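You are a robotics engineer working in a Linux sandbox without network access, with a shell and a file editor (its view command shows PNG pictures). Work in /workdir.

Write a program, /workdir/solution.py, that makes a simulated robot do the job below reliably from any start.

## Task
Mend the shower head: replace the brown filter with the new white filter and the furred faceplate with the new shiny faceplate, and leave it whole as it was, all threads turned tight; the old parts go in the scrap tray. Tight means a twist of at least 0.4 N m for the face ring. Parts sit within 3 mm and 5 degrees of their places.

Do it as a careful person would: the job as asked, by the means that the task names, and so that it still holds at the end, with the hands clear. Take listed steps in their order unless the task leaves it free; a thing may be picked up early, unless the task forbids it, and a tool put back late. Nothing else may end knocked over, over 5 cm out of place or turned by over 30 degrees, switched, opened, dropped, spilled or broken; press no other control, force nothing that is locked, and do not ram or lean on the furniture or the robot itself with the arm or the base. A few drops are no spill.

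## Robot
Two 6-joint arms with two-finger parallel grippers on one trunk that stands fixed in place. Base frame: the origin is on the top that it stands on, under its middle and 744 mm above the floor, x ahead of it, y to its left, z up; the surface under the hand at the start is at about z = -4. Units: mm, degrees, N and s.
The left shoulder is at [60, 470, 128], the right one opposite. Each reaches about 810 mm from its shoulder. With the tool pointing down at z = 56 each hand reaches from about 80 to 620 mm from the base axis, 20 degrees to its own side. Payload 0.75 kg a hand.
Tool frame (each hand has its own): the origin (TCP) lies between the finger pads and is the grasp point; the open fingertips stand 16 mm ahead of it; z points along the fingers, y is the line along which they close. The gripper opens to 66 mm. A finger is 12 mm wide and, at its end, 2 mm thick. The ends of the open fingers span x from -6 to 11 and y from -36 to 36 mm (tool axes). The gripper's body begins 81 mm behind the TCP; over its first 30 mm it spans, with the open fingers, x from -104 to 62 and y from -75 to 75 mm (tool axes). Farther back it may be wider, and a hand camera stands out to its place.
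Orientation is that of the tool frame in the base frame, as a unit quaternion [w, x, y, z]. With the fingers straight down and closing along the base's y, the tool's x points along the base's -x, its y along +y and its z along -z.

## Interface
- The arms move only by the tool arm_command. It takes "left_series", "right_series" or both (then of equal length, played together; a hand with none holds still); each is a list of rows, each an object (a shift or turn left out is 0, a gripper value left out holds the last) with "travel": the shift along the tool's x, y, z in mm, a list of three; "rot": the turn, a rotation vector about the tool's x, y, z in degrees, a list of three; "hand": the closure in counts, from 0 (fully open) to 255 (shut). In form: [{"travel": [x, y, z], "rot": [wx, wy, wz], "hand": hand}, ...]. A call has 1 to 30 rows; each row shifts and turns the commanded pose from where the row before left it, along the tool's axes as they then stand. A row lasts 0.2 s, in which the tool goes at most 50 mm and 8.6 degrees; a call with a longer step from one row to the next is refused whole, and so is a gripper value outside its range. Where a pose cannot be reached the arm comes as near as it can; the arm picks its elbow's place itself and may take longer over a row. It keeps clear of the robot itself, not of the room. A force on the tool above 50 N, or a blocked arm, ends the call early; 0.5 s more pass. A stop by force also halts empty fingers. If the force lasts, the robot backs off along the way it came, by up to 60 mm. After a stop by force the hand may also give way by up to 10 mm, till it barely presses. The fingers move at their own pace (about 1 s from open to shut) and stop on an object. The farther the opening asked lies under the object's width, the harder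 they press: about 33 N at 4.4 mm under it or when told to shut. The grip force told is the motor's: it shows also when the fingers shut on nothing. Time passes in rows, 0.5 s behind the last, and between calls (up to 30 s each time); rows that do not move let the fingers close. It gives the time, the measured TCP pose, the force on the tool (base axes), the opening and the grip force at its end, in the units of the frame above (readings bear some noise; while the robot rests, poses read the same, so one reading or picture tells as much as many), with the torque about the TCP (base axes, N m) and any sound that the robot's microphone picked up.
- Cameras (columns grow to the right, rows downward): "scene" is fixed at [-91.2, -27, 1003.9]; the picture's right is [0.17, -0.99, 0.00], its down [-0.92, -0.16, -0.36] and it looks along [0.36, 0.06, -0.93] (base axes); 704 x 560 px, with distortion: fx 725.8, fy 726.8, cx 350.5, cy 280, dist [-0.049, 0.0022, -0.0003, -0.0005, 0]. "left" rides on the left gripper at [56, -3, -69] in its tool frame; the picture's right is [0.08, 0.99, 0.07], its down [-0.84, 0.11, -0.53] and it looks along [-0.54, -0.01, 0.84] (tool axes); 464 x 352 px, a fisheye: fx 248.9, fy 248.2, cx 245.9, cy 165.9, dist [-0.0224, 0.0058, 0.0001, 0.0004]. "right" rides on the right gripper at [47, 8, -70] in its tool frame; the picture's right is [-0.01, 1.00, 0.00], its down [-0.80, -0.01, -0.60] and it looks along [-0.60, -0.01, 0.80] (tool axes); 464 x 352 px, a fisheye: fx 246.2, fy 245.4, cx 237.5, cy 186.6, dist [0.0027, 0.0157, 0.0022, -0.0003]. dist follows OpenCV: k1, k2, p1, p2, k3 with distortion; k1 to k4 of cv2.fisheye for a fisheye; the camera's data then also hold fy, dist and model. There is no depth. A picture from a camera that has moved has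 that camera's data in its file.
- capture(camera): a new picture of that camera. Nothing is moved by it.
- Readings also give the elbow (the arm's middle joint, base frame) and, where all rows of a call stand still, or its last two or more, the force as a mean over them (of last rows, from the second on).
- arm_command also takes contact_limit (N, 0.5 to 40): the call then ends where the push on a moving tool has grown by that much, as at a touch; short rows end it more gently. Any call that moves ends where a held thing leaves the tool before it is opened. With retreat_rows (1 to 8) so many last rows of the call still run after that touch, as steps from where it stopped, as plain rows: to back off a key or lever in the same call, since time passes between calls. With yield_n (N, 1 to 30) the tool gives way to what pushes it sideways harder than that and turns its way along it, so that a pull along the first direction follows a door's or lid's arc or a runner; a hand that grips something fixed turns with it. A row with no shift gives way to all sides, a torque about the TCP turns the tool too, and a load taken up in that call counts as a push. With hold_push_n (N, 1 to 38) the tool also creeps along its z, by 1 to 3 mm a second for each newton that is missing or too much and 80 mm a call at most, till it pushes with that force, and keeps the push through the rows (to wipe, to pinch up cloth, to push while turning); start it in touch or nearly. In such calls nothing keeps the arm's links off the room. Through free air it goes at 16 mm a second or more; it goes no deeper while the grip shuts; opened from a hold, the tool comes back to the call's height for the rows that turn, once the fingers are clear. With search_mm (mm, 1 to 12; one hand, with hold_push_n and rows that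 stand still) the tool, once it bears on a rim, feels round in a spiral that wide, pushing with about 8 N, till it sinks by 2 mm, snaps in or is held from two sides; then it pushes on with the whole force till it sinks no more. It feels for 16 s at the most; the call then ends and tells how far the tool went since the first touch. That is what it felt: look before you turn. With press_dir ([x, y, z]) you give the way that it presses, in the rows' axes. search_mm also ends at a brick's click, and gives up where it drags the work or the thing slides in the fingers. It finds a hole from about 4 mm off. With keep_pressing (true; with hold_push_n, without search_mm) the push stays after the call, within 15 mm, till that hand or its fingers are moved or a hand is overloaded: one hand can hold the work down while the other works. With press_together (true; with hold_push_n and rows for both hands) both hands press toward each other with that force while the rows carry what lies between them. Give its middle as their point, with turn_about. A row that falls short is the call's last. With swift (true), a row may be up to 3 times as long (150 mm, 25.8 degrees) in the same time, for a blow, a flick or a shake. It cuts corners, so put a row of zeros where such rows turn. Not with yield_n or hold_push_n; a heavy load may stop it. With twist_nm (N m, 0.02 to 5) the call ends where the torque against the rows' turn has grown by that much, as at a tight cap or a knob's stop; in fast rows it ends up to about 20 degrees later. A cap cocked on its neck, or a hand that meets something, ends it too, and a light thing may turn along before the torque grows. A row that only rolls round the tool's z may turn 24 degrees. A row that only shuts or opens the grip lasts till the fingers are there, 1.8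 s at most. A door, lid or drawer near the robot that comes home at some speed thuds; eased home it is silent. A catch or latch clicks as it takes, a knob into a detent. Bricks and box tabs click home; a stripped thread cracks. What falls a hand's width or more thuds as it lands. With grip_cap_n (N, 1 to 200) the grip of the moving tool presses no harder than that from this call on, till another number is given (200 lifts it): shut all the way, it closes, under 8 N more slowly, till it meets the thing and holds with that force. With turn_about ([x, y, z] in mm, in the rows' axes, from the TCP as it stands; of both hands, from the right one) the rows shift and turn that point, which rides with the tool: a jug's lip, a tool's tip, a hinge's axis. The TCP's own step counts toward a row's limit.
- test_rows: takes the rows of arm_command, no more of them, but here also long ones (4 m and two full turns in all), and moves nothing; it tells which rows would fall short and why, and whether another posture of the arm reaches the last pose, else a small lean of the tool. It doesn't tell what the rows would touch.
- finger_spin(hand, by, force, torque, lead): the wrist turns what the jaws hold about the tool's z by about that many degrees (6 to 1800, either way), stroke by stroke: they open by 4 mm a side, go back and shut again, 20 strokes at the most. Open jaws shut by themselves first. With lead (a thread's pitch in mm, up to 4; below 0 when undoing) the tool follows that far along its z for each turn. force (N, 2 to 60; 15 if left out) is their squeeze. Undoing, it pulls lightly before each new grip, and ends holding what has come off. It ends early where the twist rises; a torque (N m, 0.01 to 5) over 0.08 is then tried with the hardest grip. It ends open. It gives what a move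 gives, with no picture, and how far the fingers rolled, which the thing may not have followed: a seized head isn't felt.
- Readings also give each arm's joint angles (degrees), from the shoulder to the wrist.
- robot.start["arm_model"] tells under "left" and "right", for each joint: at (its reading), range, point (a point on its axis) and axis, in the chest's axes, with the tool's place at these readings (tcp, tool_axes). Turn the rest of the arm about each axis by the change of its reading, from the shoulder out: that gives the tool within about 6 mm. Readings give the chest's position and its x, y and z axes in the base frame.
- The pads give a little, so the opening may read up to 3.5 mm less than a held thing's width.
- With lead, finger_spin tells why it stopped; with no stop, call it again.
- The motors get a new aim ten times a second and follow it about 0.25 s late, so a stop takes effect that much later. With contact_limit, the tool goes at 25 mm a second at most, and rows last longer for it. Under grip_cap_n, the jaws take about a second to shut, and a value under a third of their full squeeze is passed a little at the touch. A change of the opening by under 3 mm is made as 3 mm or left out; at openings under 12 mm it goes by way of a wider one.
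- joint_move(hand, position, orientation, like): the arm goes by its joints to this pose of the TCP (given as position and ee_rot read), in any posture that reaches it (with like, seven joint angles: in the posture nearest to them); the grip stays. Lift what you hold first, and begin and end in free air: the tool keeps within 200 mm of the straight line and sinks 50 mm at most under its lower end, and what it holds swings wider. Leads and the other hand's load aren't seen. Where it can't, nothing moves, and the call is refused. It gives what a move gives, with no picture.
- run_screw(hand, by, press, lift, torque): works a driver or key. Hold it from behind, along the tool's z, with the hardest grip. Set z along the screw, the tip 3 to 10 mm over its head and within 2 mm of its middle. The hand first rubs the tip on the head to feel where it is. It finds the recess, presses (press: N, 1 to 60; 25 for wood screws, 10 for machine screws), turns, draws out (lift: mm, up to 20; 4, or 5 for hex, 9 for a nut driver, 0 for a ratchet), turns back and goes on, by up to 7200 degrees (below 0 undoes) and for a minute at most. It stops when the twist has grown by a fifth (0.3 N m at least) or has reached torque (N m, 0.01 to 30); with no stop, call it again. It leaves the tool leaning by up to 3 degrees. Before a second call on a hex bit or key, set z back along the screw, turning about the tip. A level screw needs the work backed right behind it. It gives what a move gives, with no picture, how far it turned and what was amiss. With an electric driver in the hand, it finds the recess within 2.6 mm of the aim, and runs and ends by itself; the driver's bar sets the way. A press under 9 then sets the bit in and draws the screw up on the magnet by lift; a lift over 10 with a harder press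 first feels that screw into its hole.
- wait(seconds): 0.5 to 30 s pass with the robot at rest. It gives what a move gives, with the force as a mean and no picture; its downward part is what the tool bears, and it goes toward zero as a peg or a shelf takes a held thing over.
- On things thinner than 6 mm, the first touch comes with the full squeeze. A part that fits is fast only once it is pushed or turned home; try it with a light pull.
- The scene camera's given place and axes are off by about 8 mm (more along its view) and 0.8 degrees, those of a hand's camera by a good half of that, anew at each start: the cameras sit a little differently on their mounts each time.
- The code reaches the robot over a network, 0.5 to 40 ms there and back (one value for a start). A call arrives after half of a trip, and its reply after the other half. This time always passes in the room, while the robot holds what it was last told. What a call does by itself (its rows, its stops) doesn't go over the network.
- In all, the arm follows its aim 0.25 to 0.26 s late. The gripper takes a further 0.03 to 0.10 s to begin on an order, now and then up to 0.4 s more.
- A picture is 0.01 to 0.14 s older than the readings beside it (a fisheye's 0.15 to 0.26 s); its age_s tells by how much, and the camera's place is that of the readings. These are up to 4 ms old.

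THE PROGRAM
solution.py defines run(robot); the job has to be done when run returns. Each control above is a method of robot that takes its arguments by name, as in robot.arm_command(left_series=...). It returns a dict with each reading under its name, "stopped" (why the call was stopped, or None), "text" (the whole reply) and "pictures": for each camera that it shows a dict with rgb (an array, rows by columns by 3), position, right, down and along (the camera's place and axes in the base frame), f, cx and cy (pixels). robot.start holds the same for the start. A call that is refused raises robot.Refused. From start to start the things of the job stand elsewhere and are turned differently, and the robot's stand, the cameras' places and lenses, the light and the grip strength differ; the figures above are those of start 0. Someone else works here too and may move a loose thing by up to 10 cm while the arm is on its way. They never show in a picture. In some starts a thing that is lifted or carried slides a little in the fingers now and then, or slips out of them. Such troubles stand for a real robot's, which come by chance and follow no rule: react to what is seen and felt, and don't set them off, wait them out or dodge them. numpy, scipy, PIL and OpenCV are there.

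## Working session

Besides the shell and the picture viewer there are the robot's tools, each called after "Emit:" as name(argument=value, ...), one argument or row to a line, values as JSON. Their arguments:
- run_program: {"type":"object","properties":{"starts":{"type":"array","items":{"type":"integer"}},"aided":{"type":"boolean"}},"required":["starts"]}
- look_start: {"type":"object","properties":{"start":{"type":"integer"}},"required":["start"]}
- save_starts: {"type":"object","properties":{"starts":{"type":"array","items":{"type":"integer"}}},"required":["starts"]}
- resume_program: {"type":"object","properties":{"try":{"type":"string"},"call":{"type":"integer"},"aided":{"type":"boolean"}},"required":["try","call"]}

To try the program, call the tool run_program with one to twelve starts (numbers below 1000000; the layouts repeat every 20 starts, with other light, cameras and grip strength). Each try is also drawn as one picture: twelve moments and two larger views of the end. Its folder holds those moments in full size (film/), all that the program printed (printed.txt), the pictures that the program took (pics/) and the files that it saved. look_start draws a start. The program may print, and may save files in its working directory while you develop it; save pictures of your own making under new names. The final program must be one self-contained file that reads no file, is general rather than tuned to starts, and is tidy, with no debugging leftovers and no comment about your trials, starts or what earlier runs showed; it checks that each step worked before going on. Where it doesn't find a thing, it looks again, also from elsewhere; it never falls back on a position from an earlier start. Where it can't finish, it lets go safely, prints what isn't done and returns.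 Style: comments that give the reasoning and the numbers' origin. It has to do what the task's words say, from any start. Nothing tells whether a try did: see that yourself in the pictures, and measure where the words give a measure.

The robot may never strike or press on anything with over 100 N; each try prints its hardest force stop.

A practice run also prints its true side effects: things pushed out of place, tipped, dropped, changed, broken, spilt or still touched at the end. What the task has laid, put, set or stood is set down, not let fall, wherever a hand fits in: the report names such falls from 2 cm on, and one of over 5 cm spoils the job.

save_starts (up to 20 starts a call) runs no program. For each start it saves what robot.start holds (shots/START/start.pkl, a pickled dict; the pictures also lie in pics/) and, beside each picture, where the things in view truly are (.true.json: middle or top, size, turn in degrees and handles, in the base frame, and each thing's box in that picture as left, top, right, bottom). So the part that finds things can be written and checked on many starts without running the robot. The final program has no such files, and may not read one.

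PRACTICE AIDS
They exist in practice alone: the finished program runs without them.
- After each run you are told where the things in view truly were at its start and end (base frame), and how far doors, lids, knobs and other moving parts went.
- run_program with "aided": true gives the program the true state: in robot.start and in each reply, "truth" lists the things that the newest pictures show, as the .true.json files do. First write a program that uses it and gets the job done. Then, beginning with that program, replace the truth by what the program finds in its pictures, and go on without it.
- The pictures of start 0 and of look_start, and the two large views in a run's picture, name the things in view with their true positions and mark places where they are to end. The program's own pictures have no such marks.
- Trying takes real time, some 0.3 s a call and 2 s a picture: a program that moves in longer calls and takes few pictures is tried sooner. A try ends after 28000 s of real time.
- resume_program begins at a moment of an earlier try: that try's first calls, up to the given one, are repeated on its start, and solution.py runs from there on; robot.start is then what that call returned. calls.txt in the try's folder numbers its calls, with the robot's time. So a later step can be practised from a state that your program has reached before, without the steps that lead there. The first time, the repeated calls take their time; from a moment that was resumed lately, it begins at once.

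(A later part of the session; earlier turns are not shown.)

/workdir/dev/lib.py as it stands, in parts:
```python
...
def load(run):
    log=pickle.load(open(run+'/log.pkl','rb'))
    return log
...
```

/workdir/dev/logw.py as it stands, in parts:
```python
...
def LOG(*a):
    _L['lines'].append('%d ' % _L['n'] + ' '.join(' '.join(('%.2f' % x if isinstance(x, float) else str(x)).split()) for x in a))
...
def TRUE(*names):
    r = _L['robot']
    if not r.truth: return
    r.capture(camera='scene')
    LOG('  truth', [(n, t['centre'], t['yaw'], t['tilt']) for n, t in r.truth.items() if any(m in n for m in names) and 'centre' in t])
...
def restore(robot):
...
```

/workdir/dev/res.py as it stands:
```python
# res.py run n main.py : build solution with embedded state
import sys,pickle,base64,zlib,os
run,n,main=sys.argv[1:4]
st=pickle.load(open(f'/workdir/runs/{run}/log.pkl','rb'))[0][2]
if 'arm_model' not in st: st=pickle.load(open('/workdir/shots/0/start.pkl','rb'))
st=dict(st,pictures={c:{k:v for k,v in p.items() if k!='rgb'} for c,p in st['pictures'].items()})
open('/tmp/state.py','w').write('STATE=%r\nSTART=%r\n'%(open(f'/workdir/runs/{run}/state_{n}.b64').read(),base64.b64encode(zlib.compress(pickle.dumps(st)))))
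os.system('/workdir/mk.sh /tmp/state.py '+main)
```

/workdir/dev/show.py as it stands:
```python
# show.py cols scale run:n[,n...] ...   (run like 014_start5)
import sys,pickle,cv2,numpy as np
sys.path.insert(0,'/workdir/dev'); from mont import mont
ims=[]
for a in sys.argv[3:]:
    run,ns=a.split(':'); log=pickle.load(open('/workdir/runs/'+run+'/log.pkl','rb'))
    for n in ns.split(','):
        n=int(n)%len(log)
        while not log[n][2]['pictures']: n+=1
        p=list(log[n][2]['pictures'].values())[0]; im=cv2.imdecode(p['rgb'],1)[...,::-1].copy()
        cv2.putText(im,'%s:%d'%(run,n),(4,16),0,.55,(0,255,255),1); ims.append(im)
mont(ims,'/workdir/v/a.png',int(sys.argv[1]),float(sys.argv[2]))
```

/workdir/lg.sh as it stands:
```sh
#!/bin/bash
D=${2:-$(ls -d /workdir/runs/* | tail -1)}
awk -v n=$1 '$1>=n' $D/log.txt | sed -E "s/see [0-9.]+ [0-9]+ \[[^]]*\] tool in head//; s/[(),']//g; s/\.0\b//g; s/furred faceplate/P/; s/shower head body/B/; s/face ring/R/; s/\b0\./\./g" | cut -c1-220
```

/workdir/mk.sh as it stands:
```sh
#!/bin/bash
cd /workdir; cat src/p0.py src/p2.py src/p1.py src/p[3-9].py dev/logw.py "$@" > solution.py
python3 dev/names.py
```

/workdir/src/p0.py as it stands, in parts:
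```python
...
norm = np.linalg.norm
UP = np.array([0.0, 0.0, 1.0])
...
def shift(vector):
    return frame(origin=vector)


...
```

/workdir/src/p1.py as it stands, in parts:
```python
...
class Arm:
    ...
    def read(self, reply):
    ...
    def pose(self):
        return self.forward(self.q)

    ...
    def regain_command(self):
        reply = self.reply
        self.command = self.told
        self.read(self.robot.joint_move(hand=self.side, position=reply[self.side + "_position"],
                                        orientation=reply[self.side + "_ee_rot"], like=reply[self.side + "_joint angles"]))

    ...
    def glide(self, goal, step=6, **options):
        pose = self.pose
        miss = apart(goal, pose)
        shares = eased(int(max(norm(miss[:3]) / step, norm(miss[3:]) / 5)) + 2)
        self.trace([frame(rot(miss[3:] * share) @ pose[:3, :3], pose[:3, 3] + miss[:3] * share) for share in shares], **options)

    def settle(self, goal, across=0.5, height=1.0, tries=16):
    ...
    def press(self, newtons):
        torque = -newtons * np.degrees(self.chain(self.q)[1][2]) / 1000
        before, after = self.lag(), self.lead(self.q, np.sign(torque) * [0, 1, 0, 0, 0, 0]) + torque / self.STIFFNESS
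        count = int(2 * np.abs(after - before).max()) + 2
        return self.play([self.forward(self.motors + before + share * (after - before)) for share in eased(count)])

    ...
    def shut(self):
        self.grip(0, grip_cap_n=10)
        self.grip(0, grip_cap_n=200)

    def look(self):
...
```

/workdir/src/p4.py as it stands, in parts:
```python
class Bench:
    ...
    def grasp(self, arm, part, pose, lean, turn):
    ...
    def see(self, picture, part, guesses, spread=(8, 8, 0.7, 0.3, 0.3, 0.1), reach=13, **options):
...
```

View /workdir/v/a.png

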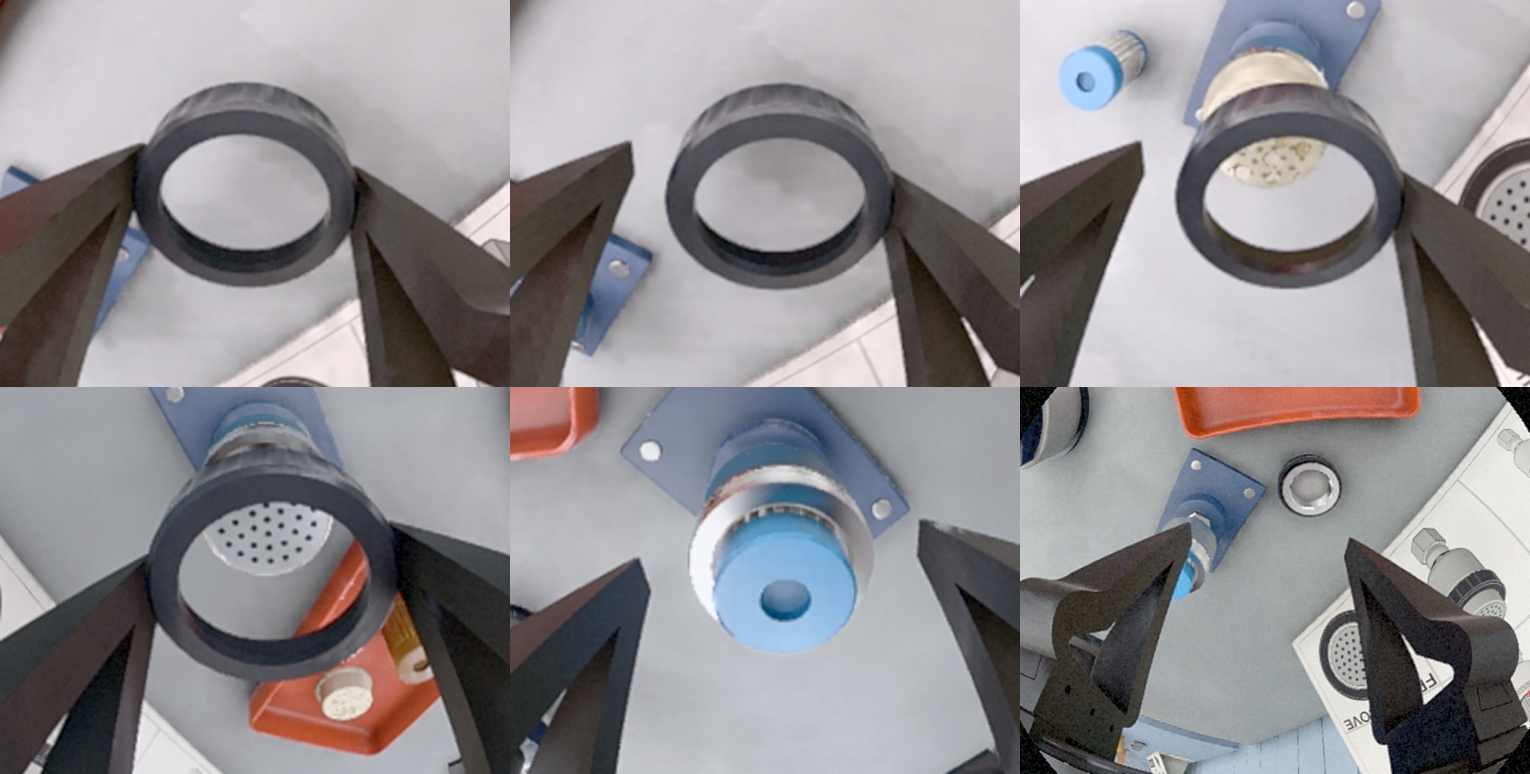

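```bash
cd /workdir && python3 - <<'EOF'
import pickle
log=pickle.load(open('runs/030_start18/log.pkl','rb'))
calls=[log[n][1] for n in (345,346,347)]
print(calls[0], len(calls[1]['right_series']), log[346][2]['text'][-300:], log[347][2]['text'][-200:],log[345][2]['text'][-200:])
open('dev/e9.py','w').write('''CALLS=%r
def main(robot):
    robot.capture(camera='right'); TRUE('ring','shiny','body')
    robot.arm_command(**CALLS[0]); robot.capture(camera='right'); TRUE('ring','shiny','body')
    rows=CALLS[1]['right_series']+CALLS[2]['right_series']
    for i in range(0,len(rows),6):
        robot.arm_command(right_series=rows[i:i+6]); robot.capture(camera='right'); TRUE('ring','shiny','body')
'''%calls)
EOF
./mk.sh dev/e9.py
```

```text
{'right_series': [{'travel': [0, 0, 0], 'hand': 0}, {'travel': [0, 0, 0]}, {'travel': [0, 0, 0]}, {'travel': [0, 0, 0]}]} 18 rip_width: 65.9
right_finger_force: 0.0
right_joint angles: [70.4, 20.5, 0.0, 86.2, -0.7, 73.5, -89.6]
right_elbow: [113.9, -318.0, 387.9]
right joints allow a turn about the tool's z of: [260.0, -80.0]
chest position: [0.0, 0.1, 128.2]
chest axes: [[1.0, 0.0, 0.0], [0.0, 1.0, 0.0], [0.0, 0.0, 1.0]] 5]
right_elbow: [114.9, -315.8, 387.0]
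right joints allow a turn about the tool's z of: [330.0, -10.0]
chest position: [0.0, 0.1, 128.2]
chest axes: [[1.0, 0.0, 0.0], [0.0, 1.0, 0.0], [0.0, 0.0, 1.0]] ]
right_elbow: [113.0, -322.2, 389.9]
right joints allow a turn about the tool's z of: [170.0, -170.0]
chest position: [0.0, 0.1, 128.2]
chest axes: [[1.0, 0.0, 0.0], [0.0, 1.0, 0.0], [0.0, 0.0, 1.0]]
undefined STATE restore
undefined START Fake
```

Emit:
resume_program(
  try="030_start18",
  call=344,
  aided=true,
)

```text
start 18: the program ran to its end; ended at 687 s after 23 calls; force stops 0; side effects: the hand isn't clear of sh filter; picture: runs/032_start18/film.png
truly, at the start (base frame, mm): white filter middle [193.0, -168.0, 20.0], turned -144.0 degrees; shiny faceplate middle [59.0, -245.0, 4.0], turned 86.0 degrees; face ring middle [208.0, -48.0, 81.0], turned -94.0 degrees; furred faceplate middle [208.0, -48.0, 92.0], turned -94.0 degrees; scrap top [205.0, 128.0, -2.0], turned -142.0 degrees; shower head body middle [208.0, -48.0, 42.0], turned -94.0 degrees; leaflet middle [490.0, 44.0, 133.0], turned -92.0 degrees
truly, at the end (base frame, mm): white filter middle [208.0, -48.0, 70.0], turned -142.0 degrees; shiny faceplate middle [280.0, 27.0, 4.0], turned 142.0 degrees; face ring middle [280.0, 26.0, 2.0], turned -29.0 degrees; brown filter middle [175.0, 101.0, 24.0], turned -69.0 degrees; furred faceplate middle [235.0, 150.0, 8.0], turned -138.0 degrees; scrap top [205.0, 128.0, -2.0], turned -142.0 degrees; shower head body middle [208.0, -48.0, 42.0], turned -93.0 degrees; scrap tray middle [205.0, 128.0, 9.0], turned -142.0 degrees; leaflet middle [490.0, 44.0, 133.0], turned -92.0 degrees
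```

```bash
cd /workdir && ./lg.sh 0; python3 dev/show.py 4 0.8 032_start18:1,4,7,10,13,16,19,22
```

```text
2 truth [shiny faceplate [209 -48 92] 66 0 R [209 -47 91] -99 1 B [208 -48 42] -93 0]
5 truth [shiny faceplate [280 27 4] 142 180 R [280 26 2] -29 180 B [208 -48 42] -93 0]
8 truth [shiny faceplate [280 27 4] 142 180 R [280 26 2] -29 180 B [208 -48 42] -93 0]
11 truth [shiny faceplate [280 27 4] 142 180 R [280 26 2] -29 180 B [208 -48 42] -93 0]
14 truth [shiny faceplate [280 27 4] 142 180 R [280 26 2] -29 180 B [208 -48 42] -93 0]
17 truth [shiny faceplate [280 27 4] 142 180 R [280 26 2] -29 180 B [208 -48 42] -93 0]
20 truth [shiny faceplate [280 27 4] 142 180 R [280 26 2] -29 180 B [208 -48 42] -93 0]
23 truth [shiny faceplate [280 27 4] 142 180 R [280 26 2] -29 180 B [208 -48 42] -93 0]
```

View /workdir/v/a.png

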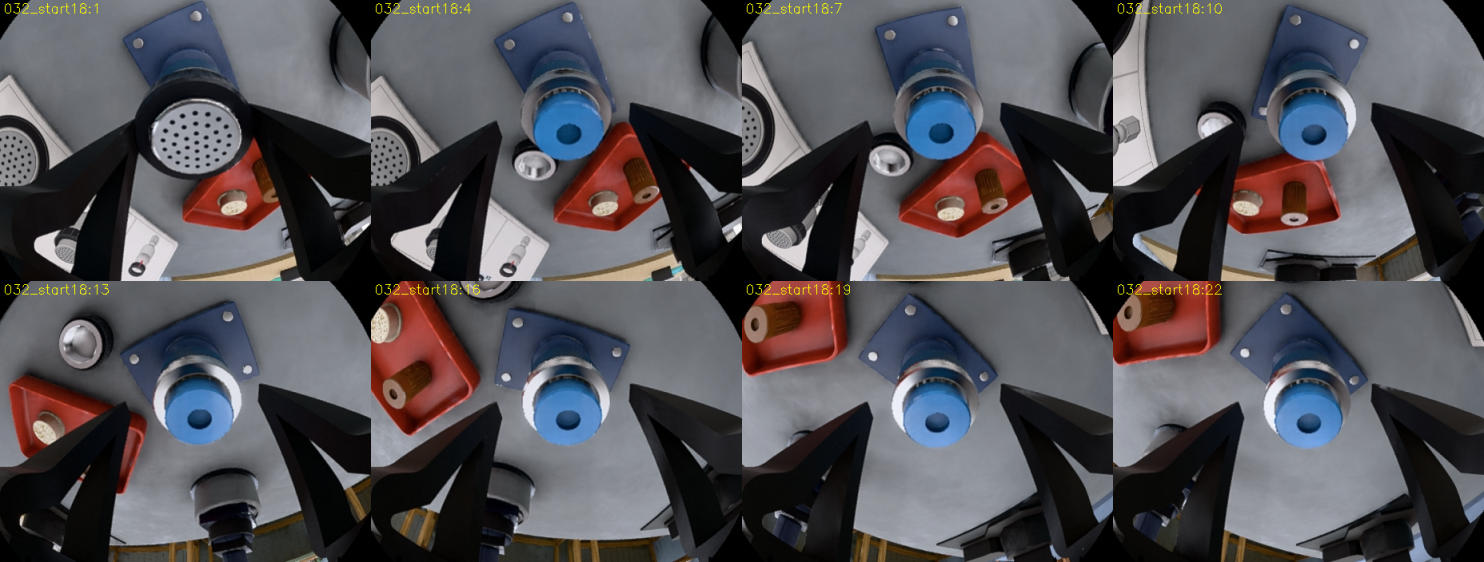

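```bash
cd /workdir && cat > dev/e9.py <<'EOF'
def main(robot):
    r = robot.wait(seconds=.5); s = 'left' if r['left_finger_force'] > 5 else 'right'
    def go(hand, n=5, **k):
        r = robot.arm_command(**{s + '_series': [{'hand': hand}] + [{'travel': [0, 0, 0]}] * n}, **k)
        robot.capture(camera=s); LOG(hand, k, r[s + '_grip_width'], r[s + '_finger_force']); TRUE('ring', 'body')
    for cap in (15, 8, 3, 1): go(255, grip_cap_n=cap)
    for hand in (36, 24, 12, 0): go(hand)
EOF
./mk.sh dev/e9.py
```

```text
undefined STATE restore
undefined START Fake
```

Emit:
resume_program(
  try="030_start18",
  call=344,
  aided=true,
)

```text
start 18: the program ran to its end; ended at 690 s after 25 calls; force stops 0; side effects: the hand isn't clear of sh filter; picture: runs/033_start18/film.png
truly, at the start (base frame, mm): white filter middle [193.0, -168.0, 20.0], turned -144.0 degrees; shiny faceplate middle [59.0, -245.0, 4.0], turned 86.0 degrees; face ring middle [208.0, -48.0, 81.0], turned -94.0 degrees; furred faceplate middle [208.0, -48.0, 92.0], turned -94.0 degrees; scrap top [205.0, 128.0, -2.0], turned -142.0 degrees; shower head body middle [208.0, -48.0, 42.0], turned -94.0 degrees; leaflet middle [490.0, 44.0, 133.0], turned -92.0 degrees
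truly, at the end (base frame, mm): shiny faceplate middle [207.0, -48.0, 92.0], turned 67.0 degrees; face ring middle [208.0, -48.0, 88.0], turned -91.0 degrees; brown filter middle [175.0, 101.0, 24.0], turned -69.0 degrees; furred faceplate middle [235.0, 150.0, 8.0], turned -138.0 degrees; scrap top [205.0, 128.0, -2.0], turned -142.0 degrees; shower head body middle [208.0, -48.0, 42.0], turned -93.0 degrees; scrap tray middle [205.0, 128.0, 9.0], turned -142.0 degrees; leaflet middle [490.0, 44.0, 133.0], turned -92.0 degrees
```

Emit:
resume_program(
  try="030_start17",
  call=146,
  aided=true,
)

```text
start 17: the program ran to its end; ended at 352 s after 25 calls; force stops 0; side effects: the hand isn't clear of sh ring; picture: runs/034_start17/film.png
truly, at the start (base frame, mm): white filter middle [219.0, -38.0, 21.0], turned -130.0 degrees; shiny faceplate middle [221.0, -259.0, 5.0], turned 69.0 degrees; face ring middle [298.0, 6.0, 83.0], turned -79.0 degrees; furred faceplate middle [298.0, 6.0, 93.0], turned -79.0 degrees; scrap top [147.0, 144.0, 0.0], turned -92.0 degrees; shower head body middle [298.0, 6.0, 44.0], turned -79.0 degrees; scrap tray middle [147.0, 144.0, 9.0], turned -92.0 degrees; leaflet middle [513.0, 190.0, 139.0], turned -82.0 degrees
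truly, at the end (base frame, mm): white filter middle [219.0, -38.0, 21.0], turned -130.0 degrees; shiny faceplate middle [221.0, -259.0, 5.0], turned 69.0 degrees; face ring middle [315.0, 143.0, 3.0], turned -73.0 degrees; furred faceplate middle [297.0, 7.0, 93.0], turned -78.0 degrees; scrap top [147.0, 144.0, 0.0], turned -92.0 degrees; shower head body middle [297.0, 6.0, 44.0], turned -79.0 degrees; scrap tray middle [147.0, 144.0, 9.0], turned -92.0 degrees; leaflet middle [513.0, 190.0, 139.0], turned -82.0 degrees
```

```bash
cd /workdir && ./lg.sh 0 runs/033*; ./lg.sh 0
```

```text
3 255 {grip_cap_n: 15} 54.30 17.10
4 truth [R [209 -48 90] -99 1 B [208 -48 42] -93 0]
6 255 {grip_cap_n: 8} 54.70 7.70
7 truth [R [209 -47 91] -99 1 B [208 -48 42] -93 0]
9 255 {grip_cap_n: 3} 54.90 4.10
10 truth [R [209 -48 90] -99 1 B [208 -48 42] -93 0]
12 255 {grip_cap_n: 1} 54.90 3.60
13 truth [R [209 -47 91] -99 1 B [208 -48 42] -93 0]
15 36 {} 56.00 .30
16 truth [R [208 -48 88] -91 0 B [208 -48 42] -93 0]
18 24 {} 60.00 .00
19 truth [R [208 -48 88] -91 0 B [208 -48 42] -93 0]
21 12 {} 63.10 .20
22 truth [R [208 -48 88] -91 0 B [208 -48 42] -93 0]
24 0 {} 65.90 .10
25 truth [R [208 -48 88] -91 0 B [208 -48 42] -93 0]
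3 255 {grip_cap_n: 15} 52.90 16.30
4 truth [R [316 144 4] -73 1 B [297 6 44] -79 0]
6 255 {grip_cap_n: 8} 53.00 7.60
7 truth [R [316 144 4] -73 1 B [297 6 44] -79 0]
9 255 {grip_cap_n: 3} 53.20 3.30
10 truth [R [315 143 4] -73 1 B [297 6 44] -79 0]
12 255 {grip_cap_n: 1} 53.20 3.10
13 truth [R [315 143 4] -73 1 B [297 6 44] -79 0]
15 36 {} 56.30 .10
16 truth [R [315 143 3] -73 0 B [297 6 44] -79 0]
18 24 {} 60.20 .10
19 truth [R [315 143 3] -73 0 B [297 6 44] -79 0]
21 12 {} 63.20 .00
22 truth [R [315 143 3] -73 0 B [297 6 44] -79 0]
24 0 {} 66.00 .10
25 truth [R [315 143 3] -73 0 B [297 6 44] -79 0]
```

```bash
cd /workdir && cat > dev/e9.py <<'EOF'
def main(robot):
    r = robot.wait(seconds=.5); s = 'left' if r['left_finger_force'] > 5 else 'right'
    def go(hand, n=4, row={}, **k):
        return robot.arm_command(**{s + '_series': [{'hand': hand, **row}] + [{'travel': [0, 0, 0]}] * n}, **k)
    go(255, grip_cap_n=3); go(36); go(0)
    for v in range(3):
        out = []
        for i in range(40):
            go(0, 2, {'rot': [0, 0, 3.7 * (1 if v != 1 else -1)]})
            go(255, grip_cap_n=10); r = go(255, grip_cap_n=200); w = r[s + '_grip_width']
            if v: go(255, grip_cap_n=3)
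            if v == 2: go(36)
            r = go(0); robot.capture(camera=s); t = robot.truth['face ring']
            q = r[s + '_ee_rot']; R = Rotation.from_quat(q[1:] + q[:1]).as_matrix(); d = R.T @ (np.array(t['centre']) - [316, 144, 0])
            out.append('%.1f:%d,%d' % (w, round(d[0]), round(d[1])) + ('!' if abs(d[1]) > 3 else ''))
            if norm(d[:2]) > 15: break
            if abs(d[1]) > 3: go(255, grip_cap_n=3); go(36); go(0)
        LOG(v, *out[:20]); LOG(v, *out[20:])
EOF
./mk.sh dev/e9.py
```

```text
undefined STATE restore
undefined START Fake
```

Emit:
resume_program(
  try="030_start17",
  call=146,
  aided=true,
)

```text
start 17: the program ran to its end; ended at 832 s after 343 calls; force stops 0; side effects: the hand isn't clear of sh ring; picture: runs/035_start17/film.png
truly, at the start (base frame, mm): white filter middle [219.0, -38.0, 21.0], turned -130.0 degrees; shiny faceplate middle [221.0, -259.0, 5.0], turned 69.0 degrees; face ring middle [298.0, 6.0, 83.0], turned -79.0 degrees; furred faceplate middle [298.0, 6.0, 93.0], turned -79.0 degrees; scrap top [147.0, 144.0, 0.0], turned -92.0 degrees; shower head body middle [298.0, 6.0, 44.0], turned -79.0 degrees; scrap tray middle [147.0, 144.0, 9.0], turned -92.0 degrees; leaflet middle [513.0, 190.0, 139.0], turned -82.0 degrees
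truly, at the end (base frame, mm): white filter middle [219.0, -38.0, 21.0], turned -130.0 degrees; shiny faceplate middle [221.0, -259.0, 5.0], turned 69.0 degrees; face ring middle [305.0, 131.0, 3.0], turned -54.0 degrees; furred faceplate middle [297.0, 7.0, 93.0], turned -78.0 degrees; scrap top [147.0, 144.0, 0.0], turned -92.0 degrees; shower head body middle [297.0, 6.0, 44.0], turned -79.0 degrees; scrap tray middle [147.0, 144.0, 9.0], turned -92.0 degrees; leaflet middle [513.0, 190.0, 139.0], turned -82.0 degrees
```

```bash
cd /workdir && cat runs/035*/log.txt
```

```text
210 0 53.0:-1,-1 53.9:-7,3! 52.5:-8,0 51.9:-8,-1 51.3:-8,0 51.2:-8,0 51.5:-7,0 52.0:-7,0 52.5:-8,0 52.5:-8,0 51.9:-8,0 51.2:-8,0 51.2:-8,0 51.5:-8,0 51.7:-9,3 52.0:-9,-3 51.7:-10,0 50.8:-10,-1 50.3:-10,0 50.3:-10,0
210 0 50.7:-10,0 51.7:-10,0 51.7:-10,0 51.2:-10,-1 50.8:-9,0 50.5:-9,-1 50.8:-9,-1 51.2:-10,0 52.0:-10,0 51.9:-10,-1 51.5:-9,-1 51.0:-9,0 50.8:-9,-1 51.0:-9,0 51.5:-9,0 52.0:-10,0 51.3:-10,0 50.3:-5,6! 52.9:-6,-1 52.9:-5,-1
336 1 52.5:-8,6! 50.0:-12,6! 49.5:-11,6! 49.1:-12,-1 49.6:-12,-1 50.0:-12,0 49.6:-12,-1 49.6:-12,-1 49.6:-12,-2 49.3:-13,-1 49.3:-13,-1 49.6:-12,-1 50.0:-12,0 50.3:-12,0 50.0:-11,-6! 48.6:-14,0 48.3:-14,-1 47.8:-15,3 47.4:-15,3!
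336 1
343 2 45.6:-17,0
343 2
```

```bash
cd /workdir && cat > dev/e9.py <<'EOF'
def main(robot):
    self = restore(robot); arm, ring = self.ring_arm, self.ring; s = arm.side
    def go(hand, n=4, **k): return arm.read(robot.arm_command(**{s + '_series': [{'hand': hand}] + [{'travel': [0, 0, 0]}] * n}, **k))
    go(255, grip_cap_n=3); go(36); go(0); arm.regain_command()
    ring.pose = shift([*arm.pose[:2, 3], self.table]); out = {0: [], 1: [], 2: [], 3: []}
    def where():
        P = self.look(arm); seen = self.see(P, ring, [ring.pose], reach=30)
        if seen is not None: ring.pose = shift([*seen[:2, 3], self.table])
        return np.array(robot.truth['face ring']['centre'])
    a = where()
    for i in range(160):
        v = i % 4
        tool = self.grasp(arm, ring, ring.pose, 0, i * 0.93)
        arm.glide(tool); arm.settle(tool, 0.8, 1.2, tries=4)
        go(255, grip_cap_n=10)
        if v < 3: go(255, grip_cap_n=200)
        w = arm.width
        if v in (1, 2): go(255, grip_cap_n=3)
        if v == 2: go(int(255 * (1 - (w + 3.2) / 66)))
        go(0); b = where(); d = tool[:3, :3].T @ (b - a); a = b
        out[v].append('%.1f' % w + ('(%d,%d)!' % tuple(d[:2].round()) if norm(d) > 3 else ''))
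    for v in out: LOG('V', v, *out[v])
EOF
python3 dev/res.py 030_start17 149 dev/e9.py
```

```text
(no output)
```

Emit:
resume_program(
  try="030_start17",
  call=146,
  aided=true,
)

```text
start 17: the program ran to its end; ended at 1836 s after 1077 calls; force stops 0; side effects: the hand isn't clear of sh ring; picture: runs/036_start17/film.png
truly, at the start (base frame, mm): white filter middle [219.0, -38.0, 21.0], turned -130.0 degrees; shiny faceplate middle [221.0, -259.0, 5.0], turned 69.0 degrees; face ring middle [298.0, 6.0, 83.0], turned -79.0 degrees; furred faceplate middle [298.0, 6.0, 93.0], turned -79.0 degrees; scrap top [147.0, 144.0, 0.0], turned -92.0 degrees; shower head body middle [298.0, 6.0, 44.0], turned -79.0 degrees; scrap tray middle [147.0, 144.0, 9.0], turned -92.0 degrees; leaflet middle [513.0, 190.0, 139.0], turned -82.0 degrees
truly, at the end (base frame, mm): white filter middle [219.0, -38.0, 21.0], turned -130.0 degrees; shiny faceplate middle [221.0, -259.0, 5.0], turned 69.0 degrees; face ring middle [360.0, 94.0, 3.0], turned -4.0 degrees; furred faceplate middle [297.0, 7.0, 93.0], turned -78.0 degrees; scrap top [147.0, 144.0, 0.0], turned -92.0 degrees; shower head body middle [297.0, 6.0, 44.0], turned -79.0 degrees; leaflet middle [513.0, 190.0, 139.0], turned -82.0 degrees; scrap tray middle [147.0, 144.0, 9.0], turned -92.0 degrees
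```

```bash
cd /workdir && grep " V \|Trace" $(ls -d runs/* | tail -1)/log.txt | cut -c1-700
```

```text
1077 V 0 53.4 52.9(2,7)! 52.5(0,6)! 52.9 53.2 53.7 53.6 53.7(-2,-7)! 53.6(-1,-5)! 53.7 52.9 52.7(0,7)! 52.7(0,-5)! 52.5(0,-7)! 52.9(-1,-6)! 53.7(0,6)! 52.9(0,8)! 52.5(3,7)! 52.9 53.4 53.2(0,-5)! 52.5(1,-7)! 52.9 52.9(1,-7)! 52.9(0,-6)! 53.6 53.7 53.7(0,6)! 53.9 53.7(-2,-6)! 53.7 53.4(-12,9)! 53.9 53.9 53.7 53.4(-6,6)! 53.7 53.9 53.7 53.2
1077 V 1 53.0 52.5(2,-6)! 52.5(-1,6)! 52.7(0,6)! 53.6 53.7 53.9 53.6(-1,-7)! 53.6(0,-6)! 53.4(2,6)! 52.5 52.9(1,-5)! 52.5(3,-5)! 52.5(0,-6)! 53.2(-6,1)! 53.7 52.7(1,7)! 52.5(1,5)! 52.9 53.6 53.0(1,-6)! 52.5(3,-5)! 52.9 52.9(-2,-6)! 52.9(-1,-5)! 53.6 53.6 53.9 53.9 53.6(1,-6)! 53.7 52.7(-6,1)! 53.9 53.7 53.6 52.7(-7,0)! 53.7 53.9 53.7 53.2
1077 V 2 52.9(0,5)! 52.7(1,6)! 52.5 52.9 53.6 53.9 53.9 53.6(-1,7)! 53.6(-2,-6)! 53.2 52.9 52.9(0,-8)! 52.5(0,-6)! 52.5(0,-6)! 53.9 53.6 52.5(2,6)! 52.9 53.0 53.4(0,-5)! 53.0(1,-7)! 52.5(1,-6)! 52.9(0,-4)! 52.9(-1,-7)! 53.0 53.7 53.7(0,8)! 53.9 53.7(-1,-6)! 53.6(-1,-5)! 53.6 53.7 53.9 53.7 53.6 53.7 53.9 53.9 53.6 52.9
1077 V 3 53.4(0,8)! 53.0(-1,6)! 53.0 53.7 54.2 54.4 54.4(-1,-5)! 54.2(0,-5)! 54.2 53.7 53.2 53.4(1,-5)! 53.0(0,-7)! 53.6 54.4 53.9(0,6)! 53.0(2,7)! 53.2 53.7 53.7(-1,-4)! 53.4(1,-7)! 53.0(2,-6)! 53.6(-1,-6)! 53.4(0,-6)! 54.1 54.2 54.2(1,7)! 54.4 54.2(-1,-4)! 54.4 54.1 54.2 54.4 54.2 54.1 54.2 54.4 54.4 54.1 53.4
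```

```bash
cd /workdir && python3 - <<'EOF'
s=open('dev/e9.py').read()
s=s[:s.index("    for i in range(160)")]+'''    for i in range(96):
        v = i % 4; ring.tips = (2.5, 6, 9.5, 0.5)[v]
        tool = self.grasp(arm, ring, ring.pose, 0, i * 1.1)
        arm.glide(tool); arm.settle(tool, 0.8, 0.7, tries=5)
        arm.shut(); w = arm.width; z0 = arm.pose[2, 3]
        if v == 0: arm.press(6)
        go(0); dz = arm.pose[2, 3] - z0; b = where(); d = tool[:3, :3].T @ (b - a); a = b
        out[v].append('%.1f' % w + ('(%d,%d)!' % tuple(d[:2].round()) if norm(d) > 3 else '') + ('/%.0f' % dz) * (v == 0))
        if norm(d) > 3:
            arm.glide(shift(UP * 12) @ tool); robot.capture(camera=s); c = robot.truth['face ring']['centre']; out[v][-1] += 'UP' * int(c[2] > b[2] + 5)
            arm.glide(tool); a = where()
    for v in out: LOG('V', v, *out[v])
'''
open('dev/e9.py','w').write(s)
EOF
python3 dev/res.py 030_start17 149 dev/e9.py
for p in "face ring" furred brown; do echo $p; for d in runs/01[346]_* runs/022* runs/029* runs/030*; do grep -A1 "down $p" $d/log.txt | tail -1 | sed -E 's/.*\[ *([-0-9.]+) +([-0-9.]+) .*/\1,\2/' | tr '\n' ' '; done; echo; done
```

```text
face ring
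132 plan furred faceplate 1.33 left 0.00 145 plan furred faceplate 0.04 left 0.00 144 plan furred faceplate 12.95 left 0.00 155 plan furred faceplate 6.39 left 0.00 136 plan furred faceplate 1.33 left 0.00 139 plan furred faceplate 14.71 left 10.00 141 plan furred faceplate 11.82 left 0.00 144 plan furred faceplate 12.66 left 0.00 134 plan furred faceplate 6.74 left 0.00 141 plan furred faceplate 7.12 left 0.00 143 plan furred faceplate 12.53 left 0.00 138 plan furred faceplate 0.91 left 0.00 137 unseen face ring 0.38 425 STEP screw the face ring tight 0.36,1.54 0.6,0.18 0.29,0.66 -0.72,-1.33 0.84,0.35 141 unseen face ring 0.06 149 unseen face ring 0.11 0.32,0.01 
furred
167 pull plan 21.44 170 pull plan 18.54 170 pull plan 13.52 186 pull plan 13.08 164 pull plan 14.57 172 pull plan 11.60 157 pull plan 11.48 166 pull plan 16.50 169 pull plan 14.55 161 pull plan 23.30 -0.19,-0.73 0.52,-0.95 1.4,-2.16 0.73,-2.15 -6.3,-4.75 0.94,-1.24 1.24,-2.32 0.72,0.8 -0.18,-1.27 
brown
227.5,-265. 227.5,-110. 325.,-217.5 257.5,-250. 252.5,-192.5 192.5,-262.5 172.5,-280. 100.,5. 305.,-110. -0.2,-0.29 1.29,-2.65 0.47,-1.28 1.16,-2.25 1.39,-5.14 0.77,-1.97 1.2,-4.38 1.76,-1.11 0.57,-4.23 
```

Emit:
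resume_program(
  try="030_start17",
  call=146,
  aided=true,
)

```text
start 17: the program ran to its end; ended at 1357 s after 632 calls; force stops 0; side effects: the hand isn't clear of sh ring; picture: runs/037_start17/film.png
truly, at the start (base frame, mm): white filter middle [219.0, -38.0, 21.0], turned -130.0 degrees; shiny faceplate middle [221.0, -259.0, 5.0], turned 69.0 degrees; face ring middle [298.0, 6.0, 83.0], turned -79.0 degrees; furred faceplate middle [298.0, 6.0, 93.0], turned -79.0 degrees; scrap top [147.0, 144.0, 0.0], turned -92.0 degrees; shower head body middle [298.0, 6.0, 44.0], turned -79.0 degrees; scrap tray middle [147.0, 144.0, 9.0], turned -92.0 degrees; leaflet middle [513.0, 190.0, 139.0], turned -82.0 degrees
truly, at the end (base frame, mm): white filter middle [219.0, -38.0, 21.0], turned -130.0 degrees; shiny faceplate middle [221.0, -259.0, 5.0], turned 69.0 degrees; face ring middle [338.0, 142.0, 3.0], turned -50.0 degrees; furred faceplate middle [297.0, 7.0, 93.0], turned -78.0 degrees; scrap top [147.0, 144.0, 0.0], turned -92.0 degrees; shower head body middle [297.0, 6.0, 44.0], turned -79.0 degrees; scrap tray middle [147.0, 144.0, 9.0], turned -92.0 degrees; leaflet middle [513.0, 190.0, 139.0], turned -82.0 degrees
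```

```bash
cd /workdir && grep " V \|Trace" $(ls -d runs/* | tail -1)/log.txt | cut -c1-700
```

```text
632 V 0 53.0/-3 52.9/-2 53.2/-2 53.7/-2 53.9/-1 52.5/-1 52.7/-1 53.6/-2 53.9/-2 53.7/-2 53.0/-1 52.9/-4 52.9(-1,-3)!/-4 53.4/-2 53.9/-2 53.6/0 52.7/-1 52.9/-1 53.6/-3 53.7/-2 53.9/-3 53.7/-2 52.9/-1 52.9/-2
632 V 1 52.9 52.9 53.6 53.9 53.7 52.9 53.2 53.7 54.1 53.7 53.0 52.9 53.0 53.9 54.1 53.6 52.9 52.9 53.6 53.9 53.9 53.7 52.9 52.9
632 V 2 52.9 53.0 53.6 53.9 53.7 52.9 53.4 53.7 53.9 53.6 52.9 52.9 53.2 53.7 53.9 53.4 52.9 53.0 53.6 53.9 53.9 53.6 52.9 52.9
632 V 3 52.5 52.9 53.6 53.7 53.4(-8,1)!UP 52.5 53.4 53.6 53.6 53.4 52.5 52.5 53.0 53.7 53.7 52.9 52.5 52.9 53.4 53.6 53.6 52.9 52.5 52.9
```

```bash
cd /workdir && wc -l src/*.py && cat mk.sh && cat dev/e5.py && cat src/p0.py src/p1.py
```

```text
   64 src/p0.py
  242 src/p1.py
  400 src/p2.py
   45 src/p3.py
  339 src/p4.py
  430 src/p5.py
 1520 total
#!/bin/bash
cd /workdir; cat src/p0.py src/p2.py src/p1.py src/p[3-9].py dev/logw.py "$@" > solution.py
python3 dev/names.py
def main(robot):
    Repair(robot).mend(); LOG('END')
from typing import NamedTuple

import cv2
import numpy as np
from scipy import ndimage
from scipy.optimize import least_squares
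from scipy.spatial import cKDTree
from scipy.spatial.transform import Rotation

inv = np.linalg.inv
norm = np.linalg.norm
UP = np.array([0.0, 0.0, 1.0])
FINGERS_DOWN = np.diag([-1.0, 1.0, -1.0])


def rot(vector):
    """Rotation matrix of a rotation vector in degrees."""
    return cv2.Rodrigues(np.radians(np.asarray(vector, float)))[0]


def rotvec(matrix):
    return np.degrees(Rotation.from_matrix(matrix).as_rotvec())


def frame(axes=np.eye(3), origin=(0, 0, 0)):
    pose = np.eye(4)
    pose[:3, :3], pose[:3, 3] = axes, origin
    return pose


def shift(vector):
    return frame(origin=vector)


def nudge(six):
    """Pose of a shift and a rotation vector."""
    return frame(rot(six[3:6]), six[:3])


def apply(pose, points):
    return np.asarray(points, float) @ pose[:3, :3].T + pose[:3, 3]


def apart(goal, pose):
    """Shift and turn, in base axes, that lead from pose to goal."""
    return np.r_[goal[:3, 3] - pose[:3, 3], rotvec(goal[:3, :3] @ pose[:3, :3].T)]


def unit(vector):
    return vector / (norm(vector, axis=-1, keepdims=True) + 1e-12)


def bearing(vector):
    return np.degrees(np.arctan2(vector[1], vector[0]))


def tilt(pose):
    """Angle between a pose's z and the vertical."""
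    return np.degrees(np.arccos(np.clip(pose[2, 2], -1, 1)))


def eased(count):
    """Shares of a way in so many steps, slow at both ends."""
    return (1 - np.cos(np.pi * np.arange(1, count + 1) / count)) / 2


class Trouble(Exception):
    """A step did not work."""


class Arm:
    JOINTS = [0, 1, 3, 4, 5, 6]
    STIFFNESS = np.array([0.75, 4.45, 3.75, 0.35, 1.3, 0.18])
    FRICTION = np.array([0.29, 0.05, 0.48, 0.13, 0.1, 0.37])
    SAG = np.array([0, 0.23, -0.55, 0.03, 0, 0])
    DROOP = np.array([0, 0.158, 0, 0, 0.12, 0])

    def __init__(self, robot, side):
        self.robot, self.side = robot, side
        model = robot.start["arm_model"][side]
        chest = np.array(robot.start["chest position"])
        self.q_model = np.array(model["at"])[self.JOINTS]
        self.limits = np.array(model["range"])[self.JOINTS]
        self.points = np.array(model["point"])[self.JOINTS] + chest
        self.axes = unit(np.array(model["axis"])[self.JOINTS])
        self.tool_model = frame(Rotation.from_matrix(np.transpose(model["tool_axes"])).as_matrix(), model["tcp"] + chest)
        self.shoulder = self.points[1]
        self.bias = np.zeros(6)
        self.load = None
        self.sag, self.friction = self.SAG.copy(), self.FRICTION.copy()
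        self.read(robot.start)
        self.command = self.told
        self.mount = inv(self.told) @ camera_pose(robot.start["pictures"][side])
        self.told_mount = self.mount

    def chain(self, q):
        """Tool pose and Jacobian (per degree) at the joint angles q."""
        link, axes, points = np.eye(4), [], []
        for axis, point, turn in zip(self.axes, self.points, q - self.q_model):
            axes.append(link[:3, :3] @ axis)
            points.append(apply(link, point))
            turned = rot(axis * turn)
            link = link @ frame(turned, point - turned @ point)
        pose = link @ self.tool_model
        return pose, np.hstack([np.radians(np.cross(axes, pose[:3, 3] - points)), axes]).T

    def forward(self, q):
        return self.chain(q)[0]

    def inverse(self, goal, seed):
        """Joint angles near seed that reach goal, or None."""
        q = np.array(seed, float)
        for _ in range(25):
            pose, jacobian = self.chain(q)
            miss = apart(goal, pose)
            if np.abs(miss).max() < 1e-3:
                return q
            step = np.linalg.lstsq(jacobian, miss, rcond=None)[0]
            q += step * min(1, 20 / np.abs(step).max())
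        return None

    def solve(self, goal, bend=26):
        out = goal[:3, 3] - 200 * goal[:3, 2] - self.shoulder
        q = np.array([bearing(out) * self.axes[0, 2], 20, 70, 0, 90, 0])
        q[5] = rotvec(self.forward(q)[:3, :3].T @ goal[:3, :3])[2] * (self.axes[5] @ self.tool_model[:3, 2])
        q = self.inverse(goal, q)
        if q is not None:
            if np.cos(np.radians(q[3])) < 0:
                q[3:] = q[3:] * [1, -1, 1] + [180, 0, 180]
            q = self.inverse(goal, (q + 180) % 360 - 180)
        if q is None or (q < self.limits[:, 0] + 7).any() or (q > self.limits[:, 1] - 7).any() or q[2] < bend:
            return None
        return q

    def stance(self, position, lean=0.0, turn=0.0):
        heading = bearing(position - self.shoulder) + turn
        return frame(rot(UP * heading) @ rot([0, -lean, 0]) @ FINGERS_DOWN, position)

    def within_reach(self, pose):
        across = unit(np.cross(pose[:3, 3] - self.shoulder, UP))
        for lean in sorted(range(-45, 61, 3), key=abs):
            q = self.solve(frame(rot(across * lean) @ pose[:3, :3], pose[:3, 3]))
            if q is not None:
                return q
        raise Trouble(f"the {self.side} arm cannot reach {pose[:3, 3].round()}")

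    def read(self, reply):
        self.reply = reply
        w, x, y, z = reply[self.side + "_ee_rot"]
        self.told = frame(Rotation.from_quat([x, y, z, w]).as_matrix(), reply[self.side + "_position"])
        angles = np.array(reply[self.side + "_joint angles"])[self.JOINTS]
        solved = self.inverse(self.told, angles)
        self.motors = angles if solved is None else solved
        self.width = reply[self.side + "_grip_width"]
        self.force = np.array(reply.get(self.side + "_mean force", reply[self.side + "_wrist_force"]))
        self.twist = -np.dot(reply[self.side + "_torque"], self.told[:3, 2])
        return reply

    @property
    def q(self):
        return self.motors + self.bias

    @property
    def pose(self):
        return self.forward(self.q)

    def lag(self):
        aim = self.inverse(self.command, self.motors)
        return np.zeros(6) if aim is None else aim - self.motors

    def lead(self, q, sense):
        droop = self.DROOP * self.chain(q)[1][2]
        return self.sag + droop + sense * np.maximum(self.friction + np.abs(droop) / 2, 0.05)

    def regain_command(self):
        reply = self.reply
        self.command = self.told
        self.read(self.robot.joint_move(hand=self.side, position=reply[self.side + "_position"],
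                                        orientation=reply[self.side + "_ee_rot"], like=reply[self.side + "_joint angles"]))

    def play(self, poses, opening=None, rest=2, **options):
        rows = []
        for pose in poses:
            way = apart(pose, self.command)
            for remaining in range(int(max(norm(way[:3]) / 45, norm(way[3:]) / 8.3)) + 1, 0, -1):
                step = inv(self.command) @ pose
                travel, turn = (step[:3, 3] / remaining).round(1), (rotvec(step[:3, :3]) / remaining).round(2)
                rows.append({"travel": travel.tolist(), "rot": turn.tolist()})
                self.command = self.command @ frame(rot(turn), travel)
        rows += [{"travel": [0, 0, 0]} for _ in range(rest)]
        if opening is not None:
            rows[0]["hand"] = int(np.clip(round(255 * (1 - opening / 66)), 0, 255))
        for chunk in np.array_split(rows, (len(rows) + 29) // 30):
            self.read(self.robot.arm_command(**{self.side + "_series": list(chunk)}, **options))
            stopped = self.reply["stopped"]
            if stopped:
                self.command = self.told
            if self.load and self.width < 8:
                raise Trouble(f"the {self.load.name} has left the fingers")
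            if stopped and "torque grew" in stopped:
                return False
            if stopped:
                raise Trouble(stopped)
        return True

    def follow(self, path, free=True, boost=0.0, **options):
        aim, sense, run, poses = self.q, np.zeros(6), np.zeros(6), []
        for q in path:
            move = np.where(np.abs(q - aim) > 0.03, q - aim, 0)
            run = np.where(move * sense < 0, 0, run) + np.abs(move)
            aim, sense = aim + move, np.where(move, np.sign(move), sense)
            poses.append(self.forward(aim - self.bias + self.lead(aim, sense) + sense * boost))
        self.play(poses, **options)
        if free:
            short = np.clip(aim - self.q, -0.4, 0.4) * (run > 1)
            self.sag += 0.25 * short
            self.friction += 0.1 * short * sense

    def swing(self, q_goal, **options):
        miss = apart(self.forward(q_goal), self.pose)
        count = int(max(norm(miss[:3]) / 22, norm(miss[3:]) / 5, np.abs(q_goal - self.q).max() / 5)) + 2
        path = self.q + np.outer(eased(count), q_goal - self.q)
        for q, share in zip(path, eased(count)):
            pose, jacobian = self.chain(q)
            sag = max(self.pose[2, 3] + share * miss[2] - pose[2, 3], 0)
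            q[1] += sag / jacobian[2, 1]
        return self.follow(path, **options)

    def trace(self, poses, **options):
        path = [self.q]
        for pose in poses:
            path.append(self.inverse(pose, path[-1]))
            if path[-1] is None:
                raise Trouble(f"the {self.side} arm cannot reach {pose[:3, 3].round()}")
        self.follow(path[1:], **options)

    def glide(self, goal, step=6, **options):
        pose = self.pose
        miss = apart(goal, pose)
        shares = eased(int(max(norm(miss[:3]) / step, norm(miss[3:]) / 5)) + 2)
        self.trace([frame(rot(miss[3:] * share) @ pose[:3, :3], pose[:3, 3] + miss[:3] * share) for share in shares], **options)

    def settle(self, goal, across=0.5, height=1.0, tries=16):
        allowed, boost = np.array([across, across, height, 1.0, 1.0, 3.0]), np.zeros(6)

        def worst(miss):
            return max(norm(miss[:2]), np.abs(miss[2:]).max())

        for i in range(tries):
            before = self.q
            pose, jacobian = self.chain(before)
            miss, jacobian = apart(goal, pose) / allowed, jacobian / allowed[:, None]
            if worst(miss) < max(1, i / 6):
                break
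            for joints in ([0], [4], [1], [0, 4], [3, 4], [0, 1, 4], [0, 2, 4], [0, 1, 2, 4], list(range(6))):
                step = np.zeros(6)
                step[joints] = np.linalg.lstsq(jacobian[:, joints], miss, rcond=None)[0]
                if worst(miss - jacobian @ step) < 0.75:
                    break
            self.follow([before + step], boost=boost)
            short = (before + step - self.q) * np.sign(step)
            boost = np.clip(boost + np.clip(short / 2, -0.2, 0.1), 0, 0.5)
        if i >= tries - 1: LOG('   settle', i, tries, apart(goal, self.pose))
        return i

    def feel_down(self, goal, slack):
        """Lower the tool to goal; where it is held up by more than slack, circle ever wider till it sinks."""
        self.glide(goal, step=3, free=False)
        for radius in (1.5, 3):
            height = self.pose[2, 3] - goal[2, 3]
            if height > slack:
                self.trace([shift(point) @ goal for point in circle(radius, height - 4.5, 27)[0]], free=False)
                self.glide(goal, step=3, free=False)
                LOG('  orbit', radius, height, apart(self.pose, goal)[:3])
        return self.pose[2, 3] - goal[2, 3] < slack

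    def correct(self, offset):
        self.bias = self.bias + np.linalg.lstsq(self.chain(self.q)[1], np.r_[offset, 0, 0, 0], rcond=1e-3)[0]

    def press(self, newtons):
        torque = -newtons * np.degrees(self.chain(self.q)[1][2]) / 1000
        before, after = self.lag(), self.lead(self.q, np.sign(torque) * [0, 1, 0, 0, 0, 0]) + torque / self.STIFFNESS
        count = int(2 * np.abs(after - before).max()) + 2
        return self.play([self.forward(self.motors + before + share * (after - before)) for share in eased(count)])

    def roll(self, degrees, pace, lead=0.0, **options):
        count = int(abs(degrees) / pace) + 1
        step = np.array([0, 0, lead * degrees / 360, 0, 0, degrees]) / count
        return self.play([self.command @ nudge(step * (i + 1)) for i in range(count)], **options)

    def grip(self, opening, **options):
        if abs(opening - self.width) > 1:
            self.play([], opening=opening, rest=int(abs(opening - self.width) / 12) + 4, **options)

    def shut(self):
        self.grip(0, grip_cap_n=10)
        self.grip(0, grip_cap_n=200)

    def look(self):
        picture = Picture(self.robot.capture(camera=self.side)["pictures"][self.side])
        motors = self.inverse(picture.pose @ inv(self.told_mount), self.motors)
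        if motors is not None:
            self.motors = motors
        picture.pose = self.pose @ self.mount
        picture.mask_fingers(inv(self.mount), self.width)
        return picture
```

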